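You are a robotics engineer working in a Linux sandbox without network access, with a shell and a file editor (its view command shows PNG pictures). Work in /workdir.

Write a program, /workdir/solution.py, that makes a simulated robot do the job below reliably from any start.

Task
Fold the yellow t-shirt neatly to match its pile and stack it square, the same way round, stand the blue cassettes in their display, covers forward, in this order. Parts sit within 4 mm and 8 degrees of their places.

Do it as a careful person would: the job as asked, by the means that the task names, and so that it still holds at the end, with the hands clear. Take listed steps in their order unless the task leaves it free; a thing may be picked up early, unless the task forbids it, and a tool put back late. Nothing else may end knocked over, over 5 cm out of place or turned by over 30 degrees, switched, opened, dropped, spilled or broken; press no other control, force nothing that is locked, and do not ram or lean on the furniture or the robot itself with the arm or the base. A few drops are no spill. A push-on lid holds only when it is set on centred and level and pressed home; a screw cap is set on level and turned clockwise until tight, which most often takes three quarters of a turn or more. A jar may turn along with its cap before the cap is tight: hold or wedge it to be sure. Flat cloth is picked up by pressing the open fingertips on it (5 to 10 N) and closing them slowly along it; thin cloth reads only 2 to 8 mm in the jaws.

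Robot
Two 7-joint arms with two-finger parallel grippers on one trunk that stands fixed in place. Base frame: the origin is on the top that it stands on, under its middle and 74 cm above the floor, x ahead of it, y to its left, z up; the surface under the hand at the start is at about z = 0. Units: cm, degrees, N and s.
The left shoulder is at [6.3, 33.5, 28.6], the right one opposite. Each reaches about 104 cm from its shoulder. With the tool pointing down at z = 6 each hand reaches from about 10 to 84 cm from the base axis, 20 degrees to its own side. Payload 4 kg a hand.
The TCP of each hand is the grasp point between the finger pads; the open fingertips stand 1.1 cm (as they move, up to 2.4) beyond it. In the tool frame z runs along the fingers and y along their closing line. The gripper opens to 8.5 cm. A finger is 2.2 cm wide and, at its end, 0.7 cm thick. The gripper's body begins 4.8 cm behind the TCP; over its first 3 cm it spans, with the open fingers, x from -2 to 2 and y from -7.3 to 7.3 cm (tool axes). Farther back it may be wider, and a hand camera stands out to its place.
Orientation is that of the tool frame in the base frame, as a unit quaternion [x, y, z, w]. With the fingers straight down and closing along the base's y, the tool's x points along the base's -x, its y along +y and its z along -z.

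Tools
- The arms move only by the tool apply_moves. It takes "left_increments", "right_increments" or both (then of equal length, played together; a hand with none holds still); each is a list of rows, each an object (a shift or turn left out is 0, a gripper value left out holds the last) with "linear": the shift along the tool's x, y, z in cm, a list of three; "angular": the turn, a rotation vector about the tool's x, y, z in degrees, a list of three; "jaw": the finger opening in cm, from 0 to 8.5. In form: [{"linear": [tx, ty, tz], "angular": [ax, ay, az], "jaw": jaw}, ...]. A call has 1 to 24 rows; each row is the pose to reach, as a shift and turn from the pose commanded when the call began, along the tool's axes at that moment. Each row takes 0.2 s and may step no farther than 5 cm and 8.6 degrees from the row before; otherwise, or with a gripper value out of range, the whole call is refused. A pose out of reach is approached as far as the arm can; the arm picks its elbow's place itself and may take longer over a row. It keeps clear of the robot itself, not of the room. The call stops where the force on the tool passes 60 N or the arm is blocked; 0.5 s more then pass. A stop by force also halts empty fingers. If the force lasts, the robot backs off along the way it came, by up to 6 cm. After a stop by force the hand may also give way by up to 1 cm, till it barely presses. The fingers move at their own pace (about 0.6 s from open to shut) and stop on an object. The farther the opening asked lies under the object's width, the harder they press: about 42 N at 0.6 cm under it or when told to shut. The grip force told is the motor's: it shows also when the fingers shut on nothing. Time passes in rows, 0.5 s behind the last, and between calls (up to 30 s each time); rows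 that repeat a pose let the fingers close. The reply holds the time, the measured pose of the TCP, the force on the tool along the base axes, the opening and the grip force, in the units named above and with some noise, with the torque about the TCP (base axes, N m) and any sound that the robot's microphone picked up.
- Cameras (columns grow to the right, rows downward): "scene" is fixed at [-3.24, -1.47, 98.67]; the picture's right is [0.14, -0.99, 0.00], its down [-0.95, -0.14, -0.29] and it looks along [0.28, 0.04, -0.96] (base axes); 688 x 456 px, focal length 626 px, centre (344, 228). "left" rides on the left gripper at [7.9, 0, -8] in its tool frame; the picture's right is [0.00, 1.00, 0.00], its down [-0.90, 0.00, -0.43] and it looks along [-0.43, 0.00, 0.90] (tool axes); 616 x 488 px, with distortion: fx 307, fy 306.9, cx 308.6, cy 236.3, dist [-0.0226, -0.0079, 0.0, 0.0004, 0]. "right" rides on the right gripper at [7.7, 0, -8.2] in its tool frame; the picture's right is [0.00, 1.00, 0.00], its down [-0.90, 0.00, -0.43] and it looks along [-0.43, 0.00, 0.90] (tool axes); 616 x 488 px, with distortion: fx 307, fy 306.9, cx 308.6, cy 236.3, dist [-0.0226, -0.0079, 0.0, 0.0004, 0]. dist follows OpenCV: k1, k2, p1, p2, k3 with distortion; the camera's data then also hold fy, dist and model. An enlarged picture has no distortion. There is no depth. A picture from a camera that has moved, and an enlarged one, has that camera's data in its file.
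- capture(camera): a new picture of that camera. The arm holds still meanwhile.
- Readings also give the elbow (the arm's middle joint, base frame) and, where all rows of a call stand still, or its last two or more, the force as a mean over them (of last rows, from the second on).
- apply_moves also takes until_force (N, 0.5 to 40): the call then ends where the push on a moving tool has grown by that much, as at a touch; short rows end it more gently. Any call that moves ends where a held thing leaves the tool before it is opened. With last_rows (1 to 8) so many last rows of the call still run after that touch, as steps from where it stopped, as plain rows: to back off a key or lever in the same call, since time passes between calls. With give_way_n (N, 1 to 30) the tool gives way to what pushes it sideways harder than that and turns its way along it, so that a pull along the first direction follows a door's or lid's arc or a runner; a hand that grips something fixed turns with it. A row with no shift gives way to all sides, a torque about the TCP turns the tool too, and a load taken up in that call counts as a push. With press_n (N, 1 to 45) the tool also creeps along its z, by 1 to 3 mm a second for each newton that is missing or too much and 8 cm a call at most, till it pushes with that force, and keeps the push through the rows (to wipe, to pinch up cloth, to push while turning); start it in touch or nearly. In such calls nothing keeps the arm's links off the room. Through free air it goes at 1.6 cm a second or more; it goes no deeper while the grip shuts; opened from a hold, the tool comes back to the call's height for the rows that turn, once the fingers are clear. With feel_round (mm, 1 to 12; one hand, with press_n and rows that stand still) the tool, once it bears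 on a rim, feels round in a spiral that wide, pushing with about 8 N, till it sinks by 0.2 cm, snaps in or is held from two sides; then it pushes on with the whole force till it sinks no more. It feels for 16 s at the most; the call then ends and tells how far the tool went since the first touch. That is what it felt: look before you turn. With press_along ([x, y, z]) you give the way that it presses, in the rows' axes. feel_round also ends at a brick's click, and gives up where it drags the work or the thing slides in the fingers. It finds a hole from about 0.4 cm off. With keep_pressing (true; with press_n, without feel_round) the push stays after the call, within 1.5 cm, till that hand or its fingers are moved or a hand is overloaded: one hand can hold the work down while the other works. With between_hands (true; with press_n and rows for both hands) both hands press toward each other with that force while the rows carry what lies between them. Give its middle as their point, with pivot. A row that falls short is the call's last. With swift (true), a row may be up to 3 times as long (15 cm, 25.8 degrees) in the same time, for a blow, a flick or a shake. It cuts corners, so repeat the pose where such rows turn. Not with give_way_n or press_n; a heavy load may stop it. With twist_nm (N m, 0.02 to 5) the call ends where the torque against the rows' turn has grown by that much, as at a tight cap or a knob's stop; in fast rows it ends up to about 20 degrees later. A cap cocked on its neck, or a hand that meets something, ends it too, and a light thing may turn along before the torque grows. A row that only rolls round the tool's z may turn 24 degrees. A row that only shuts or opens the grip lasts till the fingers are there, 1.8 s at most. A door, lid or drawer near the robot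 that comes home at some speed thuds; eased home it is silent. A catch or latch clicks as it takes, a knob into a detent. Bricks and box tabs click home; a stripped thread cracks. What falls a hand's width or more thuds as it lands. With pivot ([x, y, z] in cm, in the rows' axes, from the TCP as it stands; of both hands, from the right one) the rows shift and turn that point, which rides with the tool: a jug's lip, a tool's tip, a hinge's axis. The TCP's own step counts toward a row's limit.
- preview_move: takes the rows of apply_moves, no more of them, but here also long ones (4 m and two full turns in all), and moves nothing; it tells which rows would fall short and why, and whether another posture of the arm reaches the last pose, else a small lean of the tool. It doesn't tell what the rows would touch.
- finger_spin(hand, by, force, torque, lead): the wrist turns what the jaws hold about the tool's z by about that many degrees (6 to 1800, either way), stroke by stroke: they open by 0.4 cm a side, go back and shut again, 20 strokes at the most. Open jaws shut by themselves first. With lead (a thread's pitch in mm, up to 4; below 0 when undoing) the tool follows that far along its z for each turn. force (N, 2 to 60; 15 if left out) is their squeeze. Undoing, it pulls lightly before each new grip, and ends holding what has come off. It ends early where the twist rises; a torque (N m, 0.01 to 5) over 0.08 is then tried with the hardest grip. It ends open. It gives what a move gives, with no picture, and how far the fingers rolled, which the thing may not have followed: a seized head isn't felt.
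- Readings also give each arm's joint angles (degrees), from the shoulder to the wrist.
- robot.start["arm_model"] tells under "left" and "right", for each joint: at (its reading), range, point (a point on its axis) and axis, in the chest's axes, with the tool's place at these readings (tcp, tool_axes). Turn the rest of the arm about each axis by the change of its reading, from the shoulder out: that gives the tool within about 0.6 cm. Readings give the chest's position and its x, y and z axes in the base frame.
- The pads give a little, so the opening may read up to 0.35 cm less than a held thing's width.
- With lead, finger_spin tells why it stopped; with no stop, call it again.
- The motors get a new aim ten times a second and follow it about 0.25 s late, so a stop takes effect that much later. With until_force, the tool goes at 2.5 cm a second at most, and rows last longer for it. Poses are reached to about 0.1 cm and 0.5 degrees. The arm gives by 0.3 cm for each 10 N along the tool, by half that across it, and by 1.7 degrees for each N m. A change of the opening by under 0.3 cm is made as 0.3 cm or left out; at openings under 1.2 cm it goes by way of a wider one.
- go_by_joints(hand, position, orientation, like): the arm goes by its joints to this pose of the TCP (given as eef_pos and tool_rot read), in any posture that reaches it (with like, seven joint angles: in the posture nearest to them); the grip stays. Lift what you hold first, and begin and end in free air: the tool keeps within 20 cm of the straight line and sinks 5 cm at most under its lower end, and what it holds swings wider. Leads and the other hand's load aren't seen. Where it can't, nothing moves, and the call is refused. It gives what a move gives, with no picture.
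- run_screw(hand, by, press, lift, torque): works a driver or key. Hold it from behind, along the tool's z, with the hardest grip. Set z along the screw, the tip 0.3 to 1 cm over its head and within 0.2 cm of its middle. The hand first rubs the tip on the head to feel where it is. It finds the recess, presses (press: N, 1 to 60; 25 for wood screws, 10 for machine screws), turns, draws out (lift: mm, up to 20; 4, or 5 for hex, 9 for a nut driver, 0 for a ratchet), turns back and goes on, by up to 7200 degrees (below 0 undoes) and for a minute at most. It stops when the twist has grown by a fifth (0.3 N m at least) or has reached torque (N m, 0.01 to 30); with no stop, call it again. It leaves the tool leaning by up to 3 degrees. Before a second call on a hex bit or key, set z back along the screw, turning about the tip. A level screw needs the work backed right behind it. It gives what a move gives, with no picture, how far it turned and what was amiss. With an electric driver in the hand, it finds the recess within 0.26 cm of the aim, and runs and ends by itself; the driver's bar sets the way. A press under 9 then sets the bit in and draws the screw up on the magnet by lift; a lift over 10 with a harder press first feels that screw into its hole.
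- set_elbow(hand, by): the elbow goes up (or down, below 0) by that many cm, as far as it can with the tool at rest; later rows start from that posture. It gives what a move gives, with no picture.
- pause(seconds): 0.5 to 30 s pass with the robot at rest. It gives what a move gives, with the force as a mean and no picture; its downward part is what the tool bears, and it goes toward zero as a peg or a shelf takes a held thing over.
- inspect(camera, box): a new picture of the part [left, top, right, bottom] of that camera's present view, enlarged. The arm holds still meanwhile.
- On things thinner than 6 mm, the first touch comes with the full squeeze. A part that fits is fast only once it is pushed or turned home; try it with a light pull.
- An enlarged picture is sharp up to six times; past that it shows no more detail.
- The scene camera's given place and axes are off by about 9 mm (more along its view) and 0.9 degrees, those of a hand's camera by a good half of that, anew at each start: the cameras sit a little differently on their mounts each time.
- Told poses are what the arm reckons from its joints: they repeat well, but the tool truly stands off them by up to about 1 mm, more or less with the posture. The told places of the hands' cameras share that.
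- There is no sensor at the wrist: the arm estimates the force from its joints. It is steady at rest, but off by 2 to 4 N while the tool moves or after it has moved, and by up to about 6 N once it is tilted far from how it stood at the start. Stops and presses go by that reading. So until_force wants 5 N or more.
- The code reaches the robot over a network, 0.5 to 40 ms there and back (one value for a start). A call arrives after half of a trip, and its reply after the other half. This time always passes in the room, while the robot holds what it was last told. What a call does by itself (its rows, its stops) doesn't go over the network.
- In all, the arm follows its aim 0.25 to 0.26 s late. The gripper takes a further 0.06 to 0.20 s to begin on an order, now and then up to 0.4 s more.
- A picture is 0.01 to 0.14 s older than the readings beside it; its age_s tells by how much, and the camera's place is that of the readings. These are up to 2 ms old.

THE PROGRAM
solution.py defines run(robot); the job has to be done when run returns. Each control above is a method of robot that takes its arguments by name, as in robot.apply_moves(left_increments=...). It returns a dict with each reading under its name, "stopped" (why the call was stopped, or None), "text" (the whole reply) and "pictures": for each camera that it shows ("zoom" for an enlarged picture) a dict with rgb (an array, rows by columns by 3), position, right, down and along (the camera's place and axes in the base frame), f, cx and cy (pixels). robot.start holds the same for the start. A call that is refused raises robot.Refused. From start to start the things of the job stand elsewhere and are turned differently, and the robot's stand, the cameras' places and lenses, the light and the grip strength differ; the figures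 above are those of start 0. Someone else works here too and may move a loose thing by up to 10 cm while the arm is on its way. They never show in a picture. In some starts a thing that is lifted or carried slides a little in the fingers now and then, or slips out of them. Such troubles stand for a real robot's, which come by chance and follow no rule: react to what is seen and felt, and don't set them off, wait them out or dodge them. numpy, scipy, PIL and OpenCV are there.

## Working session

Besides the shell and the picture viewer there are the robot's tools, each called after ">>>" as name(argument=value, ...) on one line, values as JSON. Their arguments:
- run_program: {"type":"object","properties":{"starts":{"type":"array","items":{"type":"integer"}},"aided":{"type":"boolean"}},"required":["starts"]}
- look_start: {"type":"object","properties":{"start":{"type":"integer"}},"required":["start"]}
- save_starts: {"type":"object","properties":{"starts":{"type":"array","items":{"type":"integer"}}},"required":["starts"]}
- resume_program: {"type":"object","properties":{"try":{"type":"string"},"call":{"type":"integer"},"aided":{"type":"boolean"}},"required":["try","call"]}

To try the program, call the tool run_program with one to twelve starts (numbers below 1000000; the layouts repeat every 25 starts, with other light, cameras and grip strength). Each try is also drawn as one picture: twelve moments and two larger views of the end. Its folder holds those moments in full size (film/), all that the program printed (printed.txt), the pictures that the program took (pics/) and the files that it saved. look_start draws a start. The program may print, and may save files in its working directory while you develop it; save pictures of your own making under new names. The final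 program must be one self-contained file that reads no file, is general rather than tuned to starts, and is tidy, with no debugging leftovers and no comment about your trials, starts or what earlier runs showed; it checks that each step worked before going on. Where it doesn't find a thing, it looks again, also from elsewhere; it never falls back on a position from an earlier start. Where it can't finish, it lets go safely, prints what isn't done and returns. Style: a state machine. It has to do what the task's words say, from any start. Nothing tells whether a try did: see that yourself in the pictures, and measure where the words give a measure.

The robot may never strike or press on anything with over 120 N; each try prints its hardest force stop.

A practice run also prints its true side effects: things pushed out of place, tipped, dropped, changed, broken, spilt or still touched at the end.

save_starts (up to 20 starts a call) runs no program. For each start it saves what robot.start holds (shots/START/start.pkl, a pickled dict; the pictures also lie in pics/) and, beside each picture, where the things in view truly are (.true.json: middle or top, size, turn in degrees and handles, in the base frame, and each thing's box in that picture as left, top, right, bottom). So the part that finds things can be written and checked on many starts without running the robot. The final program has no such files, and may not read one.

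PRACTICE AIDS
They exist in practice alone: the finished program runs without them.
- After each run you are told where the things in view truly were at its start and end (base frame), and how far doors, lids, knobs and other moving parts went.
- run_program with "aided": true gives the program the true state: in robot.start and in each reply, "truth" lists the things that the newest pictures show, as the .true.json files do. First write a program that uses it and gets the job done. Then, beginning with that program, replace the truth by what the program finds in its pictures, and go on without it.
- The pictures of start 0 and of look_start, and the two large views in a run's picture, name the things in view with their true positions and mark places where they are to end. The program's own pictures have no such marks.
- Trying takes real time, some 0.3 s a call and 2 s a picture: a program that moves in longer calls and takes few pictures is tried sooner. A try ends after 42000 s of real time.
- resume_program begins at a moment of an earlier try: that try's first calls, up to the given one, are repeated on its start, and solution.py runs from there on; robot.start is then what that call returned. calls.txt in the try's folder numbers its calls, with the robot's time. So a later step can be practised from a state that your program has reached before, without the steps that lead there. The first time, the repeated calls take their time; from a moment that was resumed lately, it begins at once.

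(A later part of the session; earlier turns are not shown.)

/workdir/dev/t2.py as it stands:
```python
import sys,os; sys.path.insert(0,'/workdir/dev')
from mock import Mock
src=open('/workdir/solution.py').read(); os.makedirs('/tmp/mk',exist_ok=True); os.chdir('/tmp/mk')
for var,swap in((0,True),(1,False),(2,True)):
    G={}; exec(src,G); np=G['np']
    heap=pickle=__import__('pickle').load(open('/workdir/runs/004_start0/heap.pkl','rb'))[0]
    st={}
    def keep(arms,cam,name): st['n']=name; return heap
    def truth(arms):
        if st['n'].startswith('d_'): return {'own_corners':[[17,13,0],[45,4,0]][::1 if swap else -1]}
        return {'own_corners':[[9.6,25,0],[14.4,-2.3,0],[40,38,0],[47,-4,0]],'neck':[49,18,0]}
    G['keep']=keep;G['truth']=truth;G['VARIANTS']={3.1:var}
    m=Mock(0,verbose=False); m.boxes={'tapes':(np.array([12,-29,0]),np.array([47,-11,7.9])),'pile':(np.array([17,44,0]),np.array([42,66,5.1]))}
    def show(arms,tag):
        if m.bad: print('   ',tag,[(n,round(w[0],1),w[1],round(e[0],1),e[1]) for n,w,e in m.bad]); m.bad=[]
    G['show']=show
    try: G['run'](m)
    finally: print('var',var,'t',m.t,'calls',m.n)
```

```bash
cd /workdir; ls dev runs; cat dev/core.py
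```

```text
dev:
core.py
dbg.py
e1.py
e2.py
e3.py
e4.py
kin.py
last.sh
lib0.py
lib1.py
load.txt
m0.png
m12.png
m24.png
mm.py
mock.py
montage.py
see0.py
t1.py
t2.py
v.png
v0.png
v1.png
vo.py

runs:
002_start1
004_start0
005_start0
006_start0
006_start1
007_start0
007_start1
008_start0
008_start1
import math

import cv2
import numpy as np
from scipy.spatial.transform import Rotation

HANDS = ("left", "right")
SHOULDER = {"left": np.array([6.0, 33.0, 28.6]), "right": np.array([6.0, -33.0, 28.6])}
UPPER_ARM, FOREARM, WRIST_TO_TIP = 42.1, 31.4, 33.4
TIP = 2.4                       # shut fingertips beyond the TCP
TOOL_DOWN = np.diag([1.0, -1.0, -1.0])


def unit(angle):
    return np.array([math.cos(math.radians(angle)), math.sin(math.radians(angle))])


def heading(v):
    return math.degrees(math.atan2(v[1], v[0]))


def nearest_turn(angle, to, period=360):
    return to + (angle - to + period / 2) % period - period / 2


def norm(v):
    return float(np.linalg.norm(v))


def pose(xy, z, cam, lean=(0, 0)):
    """A hand pose: the place of the shut fingertips, the heading of the camera's side of the
    hand, and the way in which the fingers lean from straight down (degrees, along x and y)."""
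    return np.array([xy[0], xy[1], z, cam, lean[0], lean[1]], float)


def tool_frames(poses):
    """The TCP positions and tool axes of an array of hand poses."""
    poses = np.atleast_2d(poses)
    zero = np.zeros(len(poses))
    lean = Rotation.from_rotvec(np.column_stack([poses[:, 5], -poses[:, 4], zero]), degrees=True)
    spin = Rotation.from_rotvec(np.column_stack([zero, zero, poses[:, 3]]), degrees=True)
    axes = (lean * spin).as_matrix() @ TOOL_DOWN
    return poses[:, :3] - TIP * axes[:, :, 2], axes


def azimuth(hand, xy):
    return heading(np.asarray(xy[:2]) - SHOULDER[hand][:2])


def in_reach(hand, tips, leans):
    """Whether the elbow and the wrist stay well inside their ranges, with the elbow up."""
    angle = np.radians(np.linalg.norm(leans, axis=-1, keepdims=True))
    along = np.concatenate([np.radians(leans) * np.sinc(angle / np.pi), -np.cos(angle)], axis=-1)
    wrist = tips - WRIST_TO_TIP * along - SHOULDER[hand]
    span = np.linalg.norm(wrist, axis=-1)
    flat = np.linalg.norm(wrist[..., :2], axis=-1)
    bend = np.arccos(np.clip((span ** 2 + FOREARM ** 2 - UPPER_ARM ** 2) / (2 * span * FOREARM), -1, 1))
    slope = np.arctan2(wrist[..., 2], flat) - bend
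    forearm = np.concatenate([wrist[..., :2] * (np.cos(slope) / flat)[..., None], np.sin(slope)[..., None]], axis=-1)
    return (span > 26.3) & (span < 71.5) & (flat > 16) & ((forearm * along).sum(-1) > math.cos(math.radians(108)))


def leaned(hand, poses, way=None):
    """The poses, leaned as little as the arm needs: toward or from its base, or along `way`."""
    poses = np.array(np.atleast_2d(poses))
    if way is None:
        way = poses[:, :2] - SHOULDER[hand][:2]
        way = way / np.linalg.norm(way, axis=1, keepdims=True)
    amounts = np.array(sorted(range(-60, 61), key=abs), float)
    leans = poses[:, None, 4:] + amounts[None, :, None] * np.atleast_2d(way)[:, None, :]
    first = in_reach(hand, poses[:, None, :3], leans).argmax(axis=1)
    poses[:, 4:] = leans[np.arange(len(poses)), first]
    return poses


class Arms:
    """Moves the two hands along paths of poses given in the base frame."""

    def __init__(self, robot):
        self.robot = robot
        self.reading = dict(robot.start)
        self.at = {}
        for hand in HANDS:
            self.at[hand] = pose((0, 0), 0, azimuth(hand, self.reading[hand + "_eef_pos"]))
            self.at[hand] = self.measured(hand)

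    def frame(self, hand):
        return (np.array(self.reading[hand + "_eef_pos"], float),
                Rotation.from_quat(self.reading[hand + "_tool_rot"]).as_matrix())

    def measured(self, hand):
        tcp, axes = self.frame(hand)
        along = axes[:, 2]
        lean = along[:2] / max(norm(along[:2]), 1e-9) * math.degrees(math.acos(min(1.0, -along[2])))
        upright = Rotation.from_rotvec([-lean[1], lean[0], 0], degrees=True).as_matrix() @ axes
        tip = tcp + TIP * along
        return pose(tip, tip[2], nearest_turn(heading(upright[:, 0]), self.at[hand][3]), lean)

    def width(self, hand):
        return self.reading[hand + "_grip_width"]

    def play(self, rows, **options):
        """Plays rows of (pose, jaw) for one hand or both. False if the move ended early."""
        count = max(len(r) for r in rows.values())
        rows = {h: r + [(r[-1][0], None)] * (count - len(r)) for h, r in rows.items()}
        first = 0
        while first < count:
            last = first + 1
            while last < min(count, first + 24) and all(abs(r[last][0][3] - self.at[h][3]) < 150 for h, r in rows.items()):
                last += 1
            increments = {}
            for hand, r in rows.items():
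                tcps, axes = tool_frames([self.at[hand]] + [p for p, _ in r[first:last]])
                shifts = (tcps[1:] - tcps[0]) @ axes[0]
                turns = Rotation.from_matrix(axes[0].T @ axes[1:]).as_rotvec(degrees=True)
                increments[hand + "_increments"] = [
                    dict(linear=s.tolist(), angular=t.tolist(), **({} if jaw is None else {"jaw": float(jaw)}))
                    for s, t, (_, jaw) in zip(shifts, turns, r[first:last])]
            self.reading.update(self.robot.apply_moves(**increments, **options))
            early = bool(self.reading["stopped"])
            for hand, r in rows.items():
                self.at[hand] = r[last - 1][0].copy()
                now = self.measured(hand)
                off, turned = norm(now[:3] - self.at[hand][:3]), norm(now[3:] - self.at[hand][3:])
                if early or "press_n" in options or off > 0.35 or turned > 2:
                    self.at[hand] = now
                early = early or ("press_n" not in options and (off > 1.5 or turned > 6))
            if early:
                return False
            first = last
        return True

    def rows(self, paths, step=4.7, start=None):
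        """Cuts the straight legs through the waypoints into rows that the hands play together."""
        legs = max(len(p) for p in paths.values())
        steps = np.broadcast_to(step, legs)
        share = np.linspace(0, 1, 13)[1:, None]
        dense, cost = {}, 0
        for hand, path in paths.items():
            points = [(start or self.at)[hand]] + list(path) + [path[-1]] * (legs - len(path))
            line = np.vstack([a + (b - a) * share for a, b in zip(points, points[1:])])
            dense[hand] = np.vstack([points[0], leaned(hand, line)])
            tcps, _ = tool_frames(dense[hand])
            shift = np.linalg.norm(np.diff(tcps, axis=0), axis=1) / np.repeat(steps, len(share))
            turn = np.linalg.norm(np.diff(dense[hand][:, 3:], axis=0), axis=1) / 8.0
            cost = np.maximum(cost, np.maximum(shift, turn))
        total = np.concatenate([[0], np.cumsum(cost + 1e-6)])
        marks = np.linspace(0, total[-1], max(1, math.ceil(total[-1])) + 1)[1:]
        return {hand: [(np.array([np.interp(m, total, column) for column in line.T]), None) for m in marks]
                for hand, line in dense.items()}

    def go(self, paths, step=4.7, jaw=None, **options):
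        rows = self.rows(paths, step)
        return self.play({h: [(p, jaw) for p, _ in r] for h, r in rows.items()}, **options)

    def repost(self, hand, goal):
        """Goes to the pose by the joints, ending with the elbow up."""
        goal = leaned(hand, goal)[0]
        tcp, axes = tool_frames(goal)
        turn = azimuth(hand, goal)
        side = -1 if hand == "left" else 1
        self.reading.update(self.robot.go_by_joints(
            hand=hand, position=tcp[0].tolist(), orientation=Rotation.from_matrix(axes[0]).as_quat().tolist(),
            like=[side * turn, 20, 0, 100, 0, 60, side * (goal[3] - turn)]))
        self.at[hand] = goal
        self.at[hand] = self.measured(hand)

    def picture(self, camera):
        reply = self.robot.capture(camera=camera)
        self.reading.update(reply)
        return dict(reply["pictures"][camera])
```

```bash
cd /workdir; cat dev/see0.py dev/dbg.py dev/e4.py; cat dev/vo.py dev/last.sh dev/mm.py
```

```text
RES = 0.15                      # cm per cell of a map of the table
MAP_X, MAP_Y = np.arange(-6, 62, RES), np.arange(-16, 48, RES)


def project(picture, points):
    d = np.asarray(points, np.float32) - picture["position"].astype(np.float32)
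    depth = np.maximum(d @ picture["along"].astype(np.float32), 1e-3)
    x, y = d @ picture["right"].astype(np.float32) / depth, d @ picture["down"].astype(np.float32) / depth
    if "dist" in picture:
        k1, k2, p1, p2, k3 = [float(k) for k in picture["dist"]]
        r2 = np.minimum(x * x + y * y, 3.0)
        gain = 1 + r2 * (k1 + r2 * (k2 + r2 * k3))
        x, y = x * gain + 2 * p1 * x * y + p2 * (r2 + 2 * x * x), y * gain + p1 * (r2 + 2 * y * y) + 2 * p2 * x * y
    return picture["cx"] + picture["f"] * x, picture["cy"] + picture.get("fy", picture["f"]) * y


def top_view(picture, z=0.3):
    x, y = np.meshgrid(MAP_X, MAP_Y, indexing="ij")
    u, v = project(picture, np.stack([x, y, np.full_like(x, z)], -1))
    return cv2.remap(picture["rgb"], u, v, cv2.INTER_LINEAR)


def yellow(rgb):
    r, g, b = cv2.split(cv2.GaussianBlur(rgb, (0, 0), 1).astype(np.float32))
    return ((r - b) / (r + g + b + 20) > 0.2) & (r > 0.92 * g) & (g - b > 0.12 * (r + g + b))


def cloth_mask(view):
    mask = cv2.morphologyEx(yellow(view).astype(np.uint8), cv2.MORPH_CLOSE, np.ones((3, 3), np.uint8))
    outline = max(cv2.findContours(mask, cv2.RETR_EXTERNAL, cv2.CHAIN_APPROX_NONE)[0], key=cv2.contourArea)
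    mask = cv2.drawContours(np.zeros_like(mask), [outline], 0, 1, -1)
    return mask, np.column_stack([MAP_X[outline[:, 0, 1]], MAP_Y[outline[:, 0, 0]]])


def corners(outline, reach=2.2):
    """Convex corners of an outline: (place, heading of the outward bisector, angle)."""
    n = int(reach / RES)
    a, b = np.roll(outline, n, 0) - outline, np.roll(outline, -n, 0) - outline
    sign = np.sign(np.sum(outline[:, 0] * np.roll(outline[:, 1], -1) - outline[:, 1] * np.roll(outline[:, 0], -1)))
    angle = np.degrees(np.arctan2(sign * (b[:, 0] * a[:, 1] - b[:, 1] * a[:, 0]), (a * b).sum(1))) % 360
    lowest = np.min([np.roll(angle, k) for k in range(-n, n + 1)], axis=0)
    return [(outline[i], heading(-a[i] / norm(a[i]) - b[i] / norm(b[i])), angle[i])
            for i in np.flatnonzero((angle <= lowest) & (angle < 140))]


import pickle, time
T0 = time.time()
def show(arms, tag):
    L = arms.reading
    print(tag, 't', L['t'], 'real %.0f' % (time.time() - T0), *[f"{h[0]} {np.round(arms.measured(h),1).tolist()} w{L[h+'_grip_width']}" for h in HANDS], L['stopped'] and L['stopped'][:70] or '',
          *[l[:160] for l in L['text'].split('\n') if l and not l.startswith(('left_', 'right_', 'chest', 't:', 'left joints allow', 'right joints allow', 'taken', 'stopped'))], sep=' | ')
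def truth(arms):
    for t in arms.reading.get('truth') or []:
        if 'kids' in t['name']: return t
def keep(arms, cam, name):
    pic = arms.picture(cam)
    pickle.dump((pic, arms.reading.get('truth')), open(name + '.pkl', 'wb'))
    t = truth(arms)
    if t: print('   TRUE', name, t['own_corners'], t['neck'], t['lies_open'], t['top_z'], t.get('corners'))
    return pic


def up(p, dz):
    q = p.copy(); q[2] += dz
    return q


def back(p, d):
    q = p.copy(); q[:3] -= d * tool_frames(p)[1][0][:, 2]
    return q


def pinch(arms, goals, opening=4.0, over=8, via=None):
    goals = {h: leaned(h, g, unit(g[3]))[0] for h, g in goals.items()}
    paths = {h: (via or {}).get(h, []) + [up(g, over), up(g, 0.5)] for h, g in goals.items()}
    n = max(map(len, paths.values()))
    ok = arms.go(paths, step=[4.7] * (n - 1) + [3.5], jaw=opening); show(arms, 'low')
    if not ok: raise RuntimeError('short')
    arms.play({h: [(arms.at[h], j) for j in (None, None, None, opening * .72, opening * .45, opening * .2, 0)] for h in goals}, press_n=7); show(arms, 'pinched')
    if min(arms.width(h) for h in goals) < 0.05: raise RuntimeError('empty')


def lay(arms, paths, step, opening=2.5, rise=7):
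    rows = arms.rows(paths, step)
    ends = {h: r[-1][0] for h, r in rows.items()}
    away = arms.rows({h: [back(p, rise)] for h, p in ends.items()}, 3.5, ends)
    arms.play({h: rows[h] + [(ends[h], None), (ends[h], opening)] + away[h] for h in rows}); show(arms, 'laid')


def run(robot):
    arms = Arms(robot)
    var = VARIANTS.get(round(robot.start['left_eef_pos'][1], 1), 0); print('variant', var)
    arms.repost('left', pose((30, 27, 32), 32, -10)); arms.repost('right', pose((36, -10), 20, -60))
    found = corners(cloth_mask(top_view(keep(arms, 'left', 'a_heap')))[1])
    a, b = max(((p, q) for p in found for q in found if p[0][1] <= q[0][1]), key=lambda pq: norm(pq[0][0] - pq[1][0]) - 0.03 * (pq[0][2] + pq[1][2]))
    print('pair', a, b)
    pr = a[0] - 1.7 * unit(a[1])
    pinch(arms, {'right': pose(pr, 0, nearest_turn(a[1], -40))})
    g = arms.at['right']
    arms.go({'right': [pose(pr + 2 * unit(a[1]), 4, g[3]), pose((38, 0), 9, -50)]}, step=3.5); show(arms, 'pulled')
    found = corners(cloth_mask(top_view(keep(arms, 'left', 'b_pulled')))[1])
    b = max(found, key=lambda c: norm(c[0] - arms.at['right'][:2]) - 0.03 * c[2]); print('second', b)
    pl = b[0] - 1.7 * unit(b[1])
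    pinch(arms, {'left': pose(pl, 0, -22)}, over=11)
    u, v, c = unit(-15), unit(73), np.array([30., 5])
    two = lambda c, half, z: {'left': pose(c - half * u, z, -15), 'right': pose(c + half * u, z, -15)}
    ways = lambda *ws: {h: [w[h] for w in ws] for h in HANDS}
    arms.go(ways({'left': pose(pl + [1, -2], 12, -20), 'right': pose((42, 0), 14, -35)}, two(c, 22, 32))); show(arms, 'up')
    arms.go(ways(two(c, 28, 32)), step=0.5, until_force=5); show(arms, 'taut'); keep(arms, 'scene', 'c_taut')
    half = norm(arms.at['left'][:2] - arms.at['right'][:2]) / 2 - 0.7
    lay(arms, ways(two(c + 8 * v, half, 25), two(c + 18 * v, half - 1, 16), two(c + 26 * v, 20, 8), two(c + 30 * v, 16, 2.5)), 3.6)
    arms.go({'left': [up(arms.at['left'], 8), pose((29, 20), 38, -10)], 'right': [up(arms.at['right'], 8), pose((52, 0), 22, 60)]}, jaw=4); show(arms, 'look')
    keep(arms, 'left', 'd_first'); keep(arms, 'scene', 'd_first_scene')
    t = truth(arms); h0, h1 = [np.array(p[:2]) for p in t['own_corners'][:2]]
    near, far = (h0, h1) if h0[0] < h1[0] else (h1, h0)
    swap = near is h0; d = heading(far - near); print('swap', swap, near, far)
    if swap:
        pinch(arms, {'left': pose(far, 0, d - 180), 'right': pose(near, 0, d)},
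              via={'left': [pose((38, 26), 25, -90), pose(far + [0, 6], 16, d - 170)], 'right': [pose((32, -4), 18, 30), pose(near + [0, -6], 16, d)]})
    else:
        pinch(arms, {'left': pose(near, 0, d), 'right': pose(far, 0, d + 180)}, via={'left': [pose(near + [2, 3], 20, d)], 'right': [pose(far + [3, 0], 16, d + 160)]})
    half = norm(arms.at['left'][:2] - arms.at['right'][:2]) / 2
    a0 = heading(arms.at['left'][:2] - arms.at['right'][:2]); a0 = nearest_turn(a0, 90)
    c0 = (near + far) / 2
    def hem(c, a, z, half=half, lean=(0, 0)):
        return {'left': pose(np.array(c) + half * unit(a), z, a - 180, lean), 'right': pose(np.array(c) - half * unit(a), z, a)}
    arms.go(ways(hem(c0 + [1, 6], a0, 22), hem(c0 + [5, 12], a0, 40), hem((42, 20), (a0 + 100) / 2, 42), hem((54, 19), 100, 40), hem((56, 19), 100, 22))); show(arms, 'hung'); keep(arms, 'scene', 'e_hung')
    ax = unit(10); end = np.array([12., 11.5])
    lay(arms, ways(hem(end + 36 * ax, 100, 6), hem(end + 12 * ax, 100, 3), hem(end + 2 * ax, 100, 2, lean=(-22, 0)), hem(end, 100, 0.8, half - 0.5, (-26, 0))), 3.6)
    look = pose((30, 14), 40, 0)
    arms.go({'left': [pose((22, 24), 20, -60), look], 'right': [pose((20, -8), 18, 60), pose((22, -20), 22, 0)]}, jaw=4); show(arms, 'look')
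    keep(arms, 'left', 'f_flat')
    t = truth(arms); pts = [np.array(p[:2]) for p in t['own_corners']]
    o = (pts[0] + pts[1]) / 2; ax = np.array(t['neck'][:2]) - o; L = norm(ax); ax /= L; sd = np.array([-ax[1], ax[0]]); th = heading(ax)
    o = o - ax * 0
    for sign in (1, -1):
        H = max(pts[:2], key=lambda p: sign * (p - o) @ sd); S = max(pts[2:], key=lambda p: sign * (p - o) @ sd)
        S = S - sign * sd * 0.5; S[0] = min(S[0], 47.5)
        if var == 0:   # jaws close along the fold line
            cr, cl = (th - 85 if sign > 0 else th + 90), th - 90 * sign
            l0 = {'right': sd * 20 if sign > 0 else sd * 0, 'left': sd * 0}
        else:          # jaws close across the fold line
            cr, cl = th, th
            l0 = {'right': -ax * 20 if sign > 0 else sd * 0, 'left': sd * 0}
        if var == 0 and sign < 0: cl = th + 90
        goals = {'right': pose(H, 0, cr, l0['right']), 'left': pose(S, 0, cl, l0['left'])}
        pinch(arms, goals, via={'right': [pose(H + [4, -8], 16, cr, l0['right'])], 'left': [pose(S + [0, 3], 18, cl)]}, over=10)
        paths = {}
        for h in HANDS:
            g = arms.at[h]; dist = sign * (g[:2] - o) @ sd - 9.0; foot = g[:2] - sign * sd * dist
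            l1 = sign * sd * (0 if var == 2 else 22 if h == 'right' else 30)
            if h == 'right' and sign < 0: l1 = l1 - ax * 10
            paths[h] = [pose(foot + sign * sd * dist * math.cos(k), 0.72 * dist * math.sin(k) + 1.0 * k / math.pi, g[3], g[4:] + (l1 - g[4:]) * k / math.pi) for k in np.radians([30, 60, 90, 120, 150, 180])]
        lay(arms, paths, 3.2)
        arms.go({'left': [up(arms.at['left'], 6), pose((32, 16), 36, (arms.at['left'][3]) * 0.5)], 'right': [up(arms.at['right'], 5), pose((17, -8), 20, 0)]}, jaw=4); show(arms, 'look')
        keep(arms, 'left', 'g_fold%d' % sign)
    # collar over the hem
    top = o + ax * (L - 3.5); top = top - ax * max(0, (top[0] - 46.5) / ax[0]); below = L - (top - o) @ ax
    pinch(arms, {'left': pose(top + 7.3 * sd, 0, th + 90, -sd * 12), 'right': pose(top - 7.3 * sd, 0, th - 90, sd * 12)}, via={'right': [pose((38, -2), 20, -40)], 'left': [pose((40, 30), 24, 40)]})
    g = {h: arms.at[h] for h in HANDS}; R = 22.9 - below
    def at(along, z, lean=0): return {h: pose(g[h][:2] + ax * along, z, g[h][3], g[h][4:] + ax * lean) for h in HANDS}
    lay(arms, ways(at(7, 2), *[at(7 - R + R * math.cos(k), 0.85 * R * math.sin(k) + 2, 20 * k / math.pi) for k in np.radians([30, 60, 90, 120, 150, 180])]), 3.6)
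    arms.go({'left': [up(arms.at['left'], 8), pose((30, 16), 32, 40)], 'right': [up(arms.at['right'], 8), pose((25, -12), 22, -40)]}, jaw=4); show(arms, 'look')
    keep(arms, 'left', 'h_packet'); keep(arms, 'scene', 'h_packet_scene')

VARIANTS = {3.1: 0, 2.6: 0, 6.8: 1, 5.5: 1, 3.8: 2, 4.8: 2}
import sys; sys.path.insert(0,'/workdir/dev')
from lib1 import *
import json
def load(f):
    if f.endswith('.pkl'): return pickle.load(open(f,'rb'))
    pic={k:(np.array(v) if isinstance(v,list) else v) for k,v in json.load(open(f[:-4]+'.json')).items()}
    pic['rgb']=cv2.imread(f)[:,:,::-1].copy(); return pic,None
def view(f,x0=0,x1=56,y0=-16,y1=70,z=0.4,res=0.1):
    pic,tr=load(f)
    o=ortho(pic,x0,x1,y0,y1,z,res)[:,:,::-1].copy()
    for x in range(int(math.ceil(x0/10))*10,int(x1),10):
        for y in range(int(math.ceil(y0/10))*10,int(y1),10):
            cv2.drawMarker(o,(int((y-y0)/res),int((x-x0)/res)),(255,255,255),0,6)
        cv2.putText(o,str(x),(0,int((x-x0)/res)+4),0,0.4,(255,255,255))
    for y in range(int(math.ceil(y0/10))*10,int(y1),10): cv2.putText(o,str(y),(int((y-y0)/res)-8,10),0,0.4,(255,255,255))
    for t in tr or []:
        if 'kids' in t['name']:
            for n,q in zip(['h0','h1','s0','s1','neck'],t['own_corners']+[t['neck']]):
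                c=(int((q[1]-y0)/res),int((q[0]-x0)/res)); cv2.circle(o,c,3,(255,0,0),-1); cv2.putText(o,n,c,0,0.4,(255,0,0),1)
    cv2.putText(o,'/'.join(f.split('/')[1:]),(4,o.shape[0]-5),0,0.45,(0,0,255))
    return o
def grid(ims,cols):
    H=max(i.shape[0] for i in ims); W=max(i.shape[1] for i in ims); rows=-(-len(ims)//cols)
    M=np.zeros((rows*H,cols*W,3),np.uint8)
    for k,im in enumerate(ims): M[k//cols*H:k//cols*H+im.shape[0],k%cols*W:k%cols*W+im.shape[1]]=im
    return M
if __name__=='__main__':
    cols=int(sys.argv[1]); box=[float(v) for v in sys.argv[2].split(',')]
    cv2.imwrite('/workdir/dev/v.png',grid([view(f,*box) for f in sys.argv[3:]],cols))
#!/bin/bash
# last.sh RUN cols scale [first]
R=$(ls -d /workdir/runs/$1* | tail -1); cat $R/printed.txt | cut -c1-${W:-300}
python3 /workdir/dev/mm.py /workdir/dev/v${5:-}.png ${2:-5} ${3:-0.55} $(ls $R/pics/*.png | tail -n +${4:-4})
import sys, cv2, numpy as np
# mm.py out cols scale files...
out, cols, sc = sys.argv[1], int(sys.argv[2]), float(sys.argv[3])
ims=[]
for f in sys.argv[4:]:
    im=cv2.imread(f)
    im=cv2.resize(im,None,fx=sc,fy=sc,interpolation=cv2.INTER_AREA if sc<1 else cv2.INTER_CUBIC)
    cv2.putText(im,f.split('/')[-1][:-4],(4,14),0,0.45,(0,0,255),1)
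    ims.append(im)
H=max(i.shape[0] for i in ims); W=max(i.shape[1] for i in ims)
rows=-(-len(ims)//cols)
M=np.zeros((rows*H,cols*W,3),np.uint8)
for k,im in enumerate(ims): M[k//cols*H:k//cols*H+im.shape[0],k%cols*W:k%cols*W+im.shape[1]]=im
cv2.imwrite(out,M)
```

```bash
cd /workdir; pkill -f loadavg; cat dev/core.py dev/see0.py dev/dbg.py dev/e4.py > solution.py; python3 dev/t2.py 2>&1 | tail -30
```

```text
variant 0
pair (array([33.3, 10.1]), -92.27608168499616, np.float64(99.13338345526952)) (array([21.45, 30.8 ]), 123.13027958098593, np.float64(105.5682072780785))
second (array([21.45, 30.8 ]), 123.13027958098593, np.float64(105.5682072780785))
    laid [(8, np.float64(0.7), 'L.fing-base', np.float64(0.0), 'left')]
swap True [17 13] [45  4]
    hung [(13, np.float64(1.4), 'L.upper-R.wrist', np.float64(0.0), 'left')]
var 0 t 94.4 calls 28
variant 1
pair (array([33.3, 10.1]), -92.27608168499616, np.float64(99.13338345526952)) (array([21.45, 30.8 ]), 123.13027958098593, np.float64(105.5682072780785))
second (array([21.45, 30.8 ]), 123.13027958098593, np.float64(105.5682072780785))
    laid [(8, np.float64(0.7), 'L.fing-base', np.float64(0.0), 'left')]
swap False [17 13] [45  4]
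    low [(15, np.float64(0.6), 'L.base-R.body', np.float64(0.0), 'right')]
    pinched [(16, np.float64(0.6), 'L.base-R.body', np.float64(0.0), 'right')]
var 1 t 85.00000000000003 calls 26
variant 2
pair (array([33.3, 10.1]), -92.27608168499616, np.float64(99.13338345526952)) (array([21.45, 30.8 ]), 123.13027958098593, np.float64(105.5682072780785))
second (array([21.45, 30.8 ]), 123.13027958098593, np.float64(105.5682072780785))
    laid [(8, np.float64(0.7), 'L.fing-base', np.float64(0.0), 'left')]
swap True [17 13] [45  4]
    hung [(13, np.float64(1.4), 'L.upper-R.wrist', np.float64(0.0), 'left')]
    low [(17, np.float64(0.6), 'L.base-R.body', np.float64(0.0), 'right')]
    pinched [(18, np.float64(0.6), 'L.base-R.body', np.float64(0.0), 'right')]
var 2 t 89.00000000000001 calls 28
```

```bash
cd /workdir; sed -i 's/two(c + 8 \* v, half, 25), two(c + 18 \* v, half - 1, 16), two(c + 26 \* v, 20, 8), two(c + 30 \* v, 16, 2.5)/two(c + 8 * v, half, 25), two(c + 18 * v, half - 1.5, 16), two(c + 26 * v, 19, 8), two(c + 30 * v, 16, 2.5)/' dev/e4.py; cat dev/core.py dev/see0.py dev/dbg.py dev/e4.py > solution.py; python3 dev/t2.py 2>&1 | grep -v -e pair -e second
```

```text
variant 0
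    laid [(8, np.float64(1.1), 'L.fing-base', np.float64(0.0), 'left')]
swap True [17 13] [45  4]
    hung [(13, np.float64(1.1), 'L.fore-R.wrist', np.float64(0.0), 'left')]
var 0 t 94.4 calls 28
variant 1
    laid [(8, np.float64(1.1), 'L.fing-base', np.float64(0.0), 'left')]
swap False [17 13] [45  4]
    low [(15, np.float64(0.6), 'L.base-R.body', np.float64(0.0), 'right')]
    pinched [(16, np.float64(0.6), 'L.base-R.body', np.float64(0.0), 'right')]
var 1 t 85.00000000000003 calls 26
variant 2
    laid [(8, np.float64(1.1), 'L.fing-base', np.float64(0.0), 'left')]
swap True [17 13] [45  4]
    hung [(13, np.float64(1.1), 'L.fore-R.wrist', np.float64(0.0), 'left')]
    low [(17, np.float64(0.6), 'L.base-R.body', np.float64(0.0), 'right')]
    pinched [(18, np.float64(0.6), 'L.base-R.body', np.float64(0.0), 'right')]
var 2 t 89.00000000000001 calls 28
```

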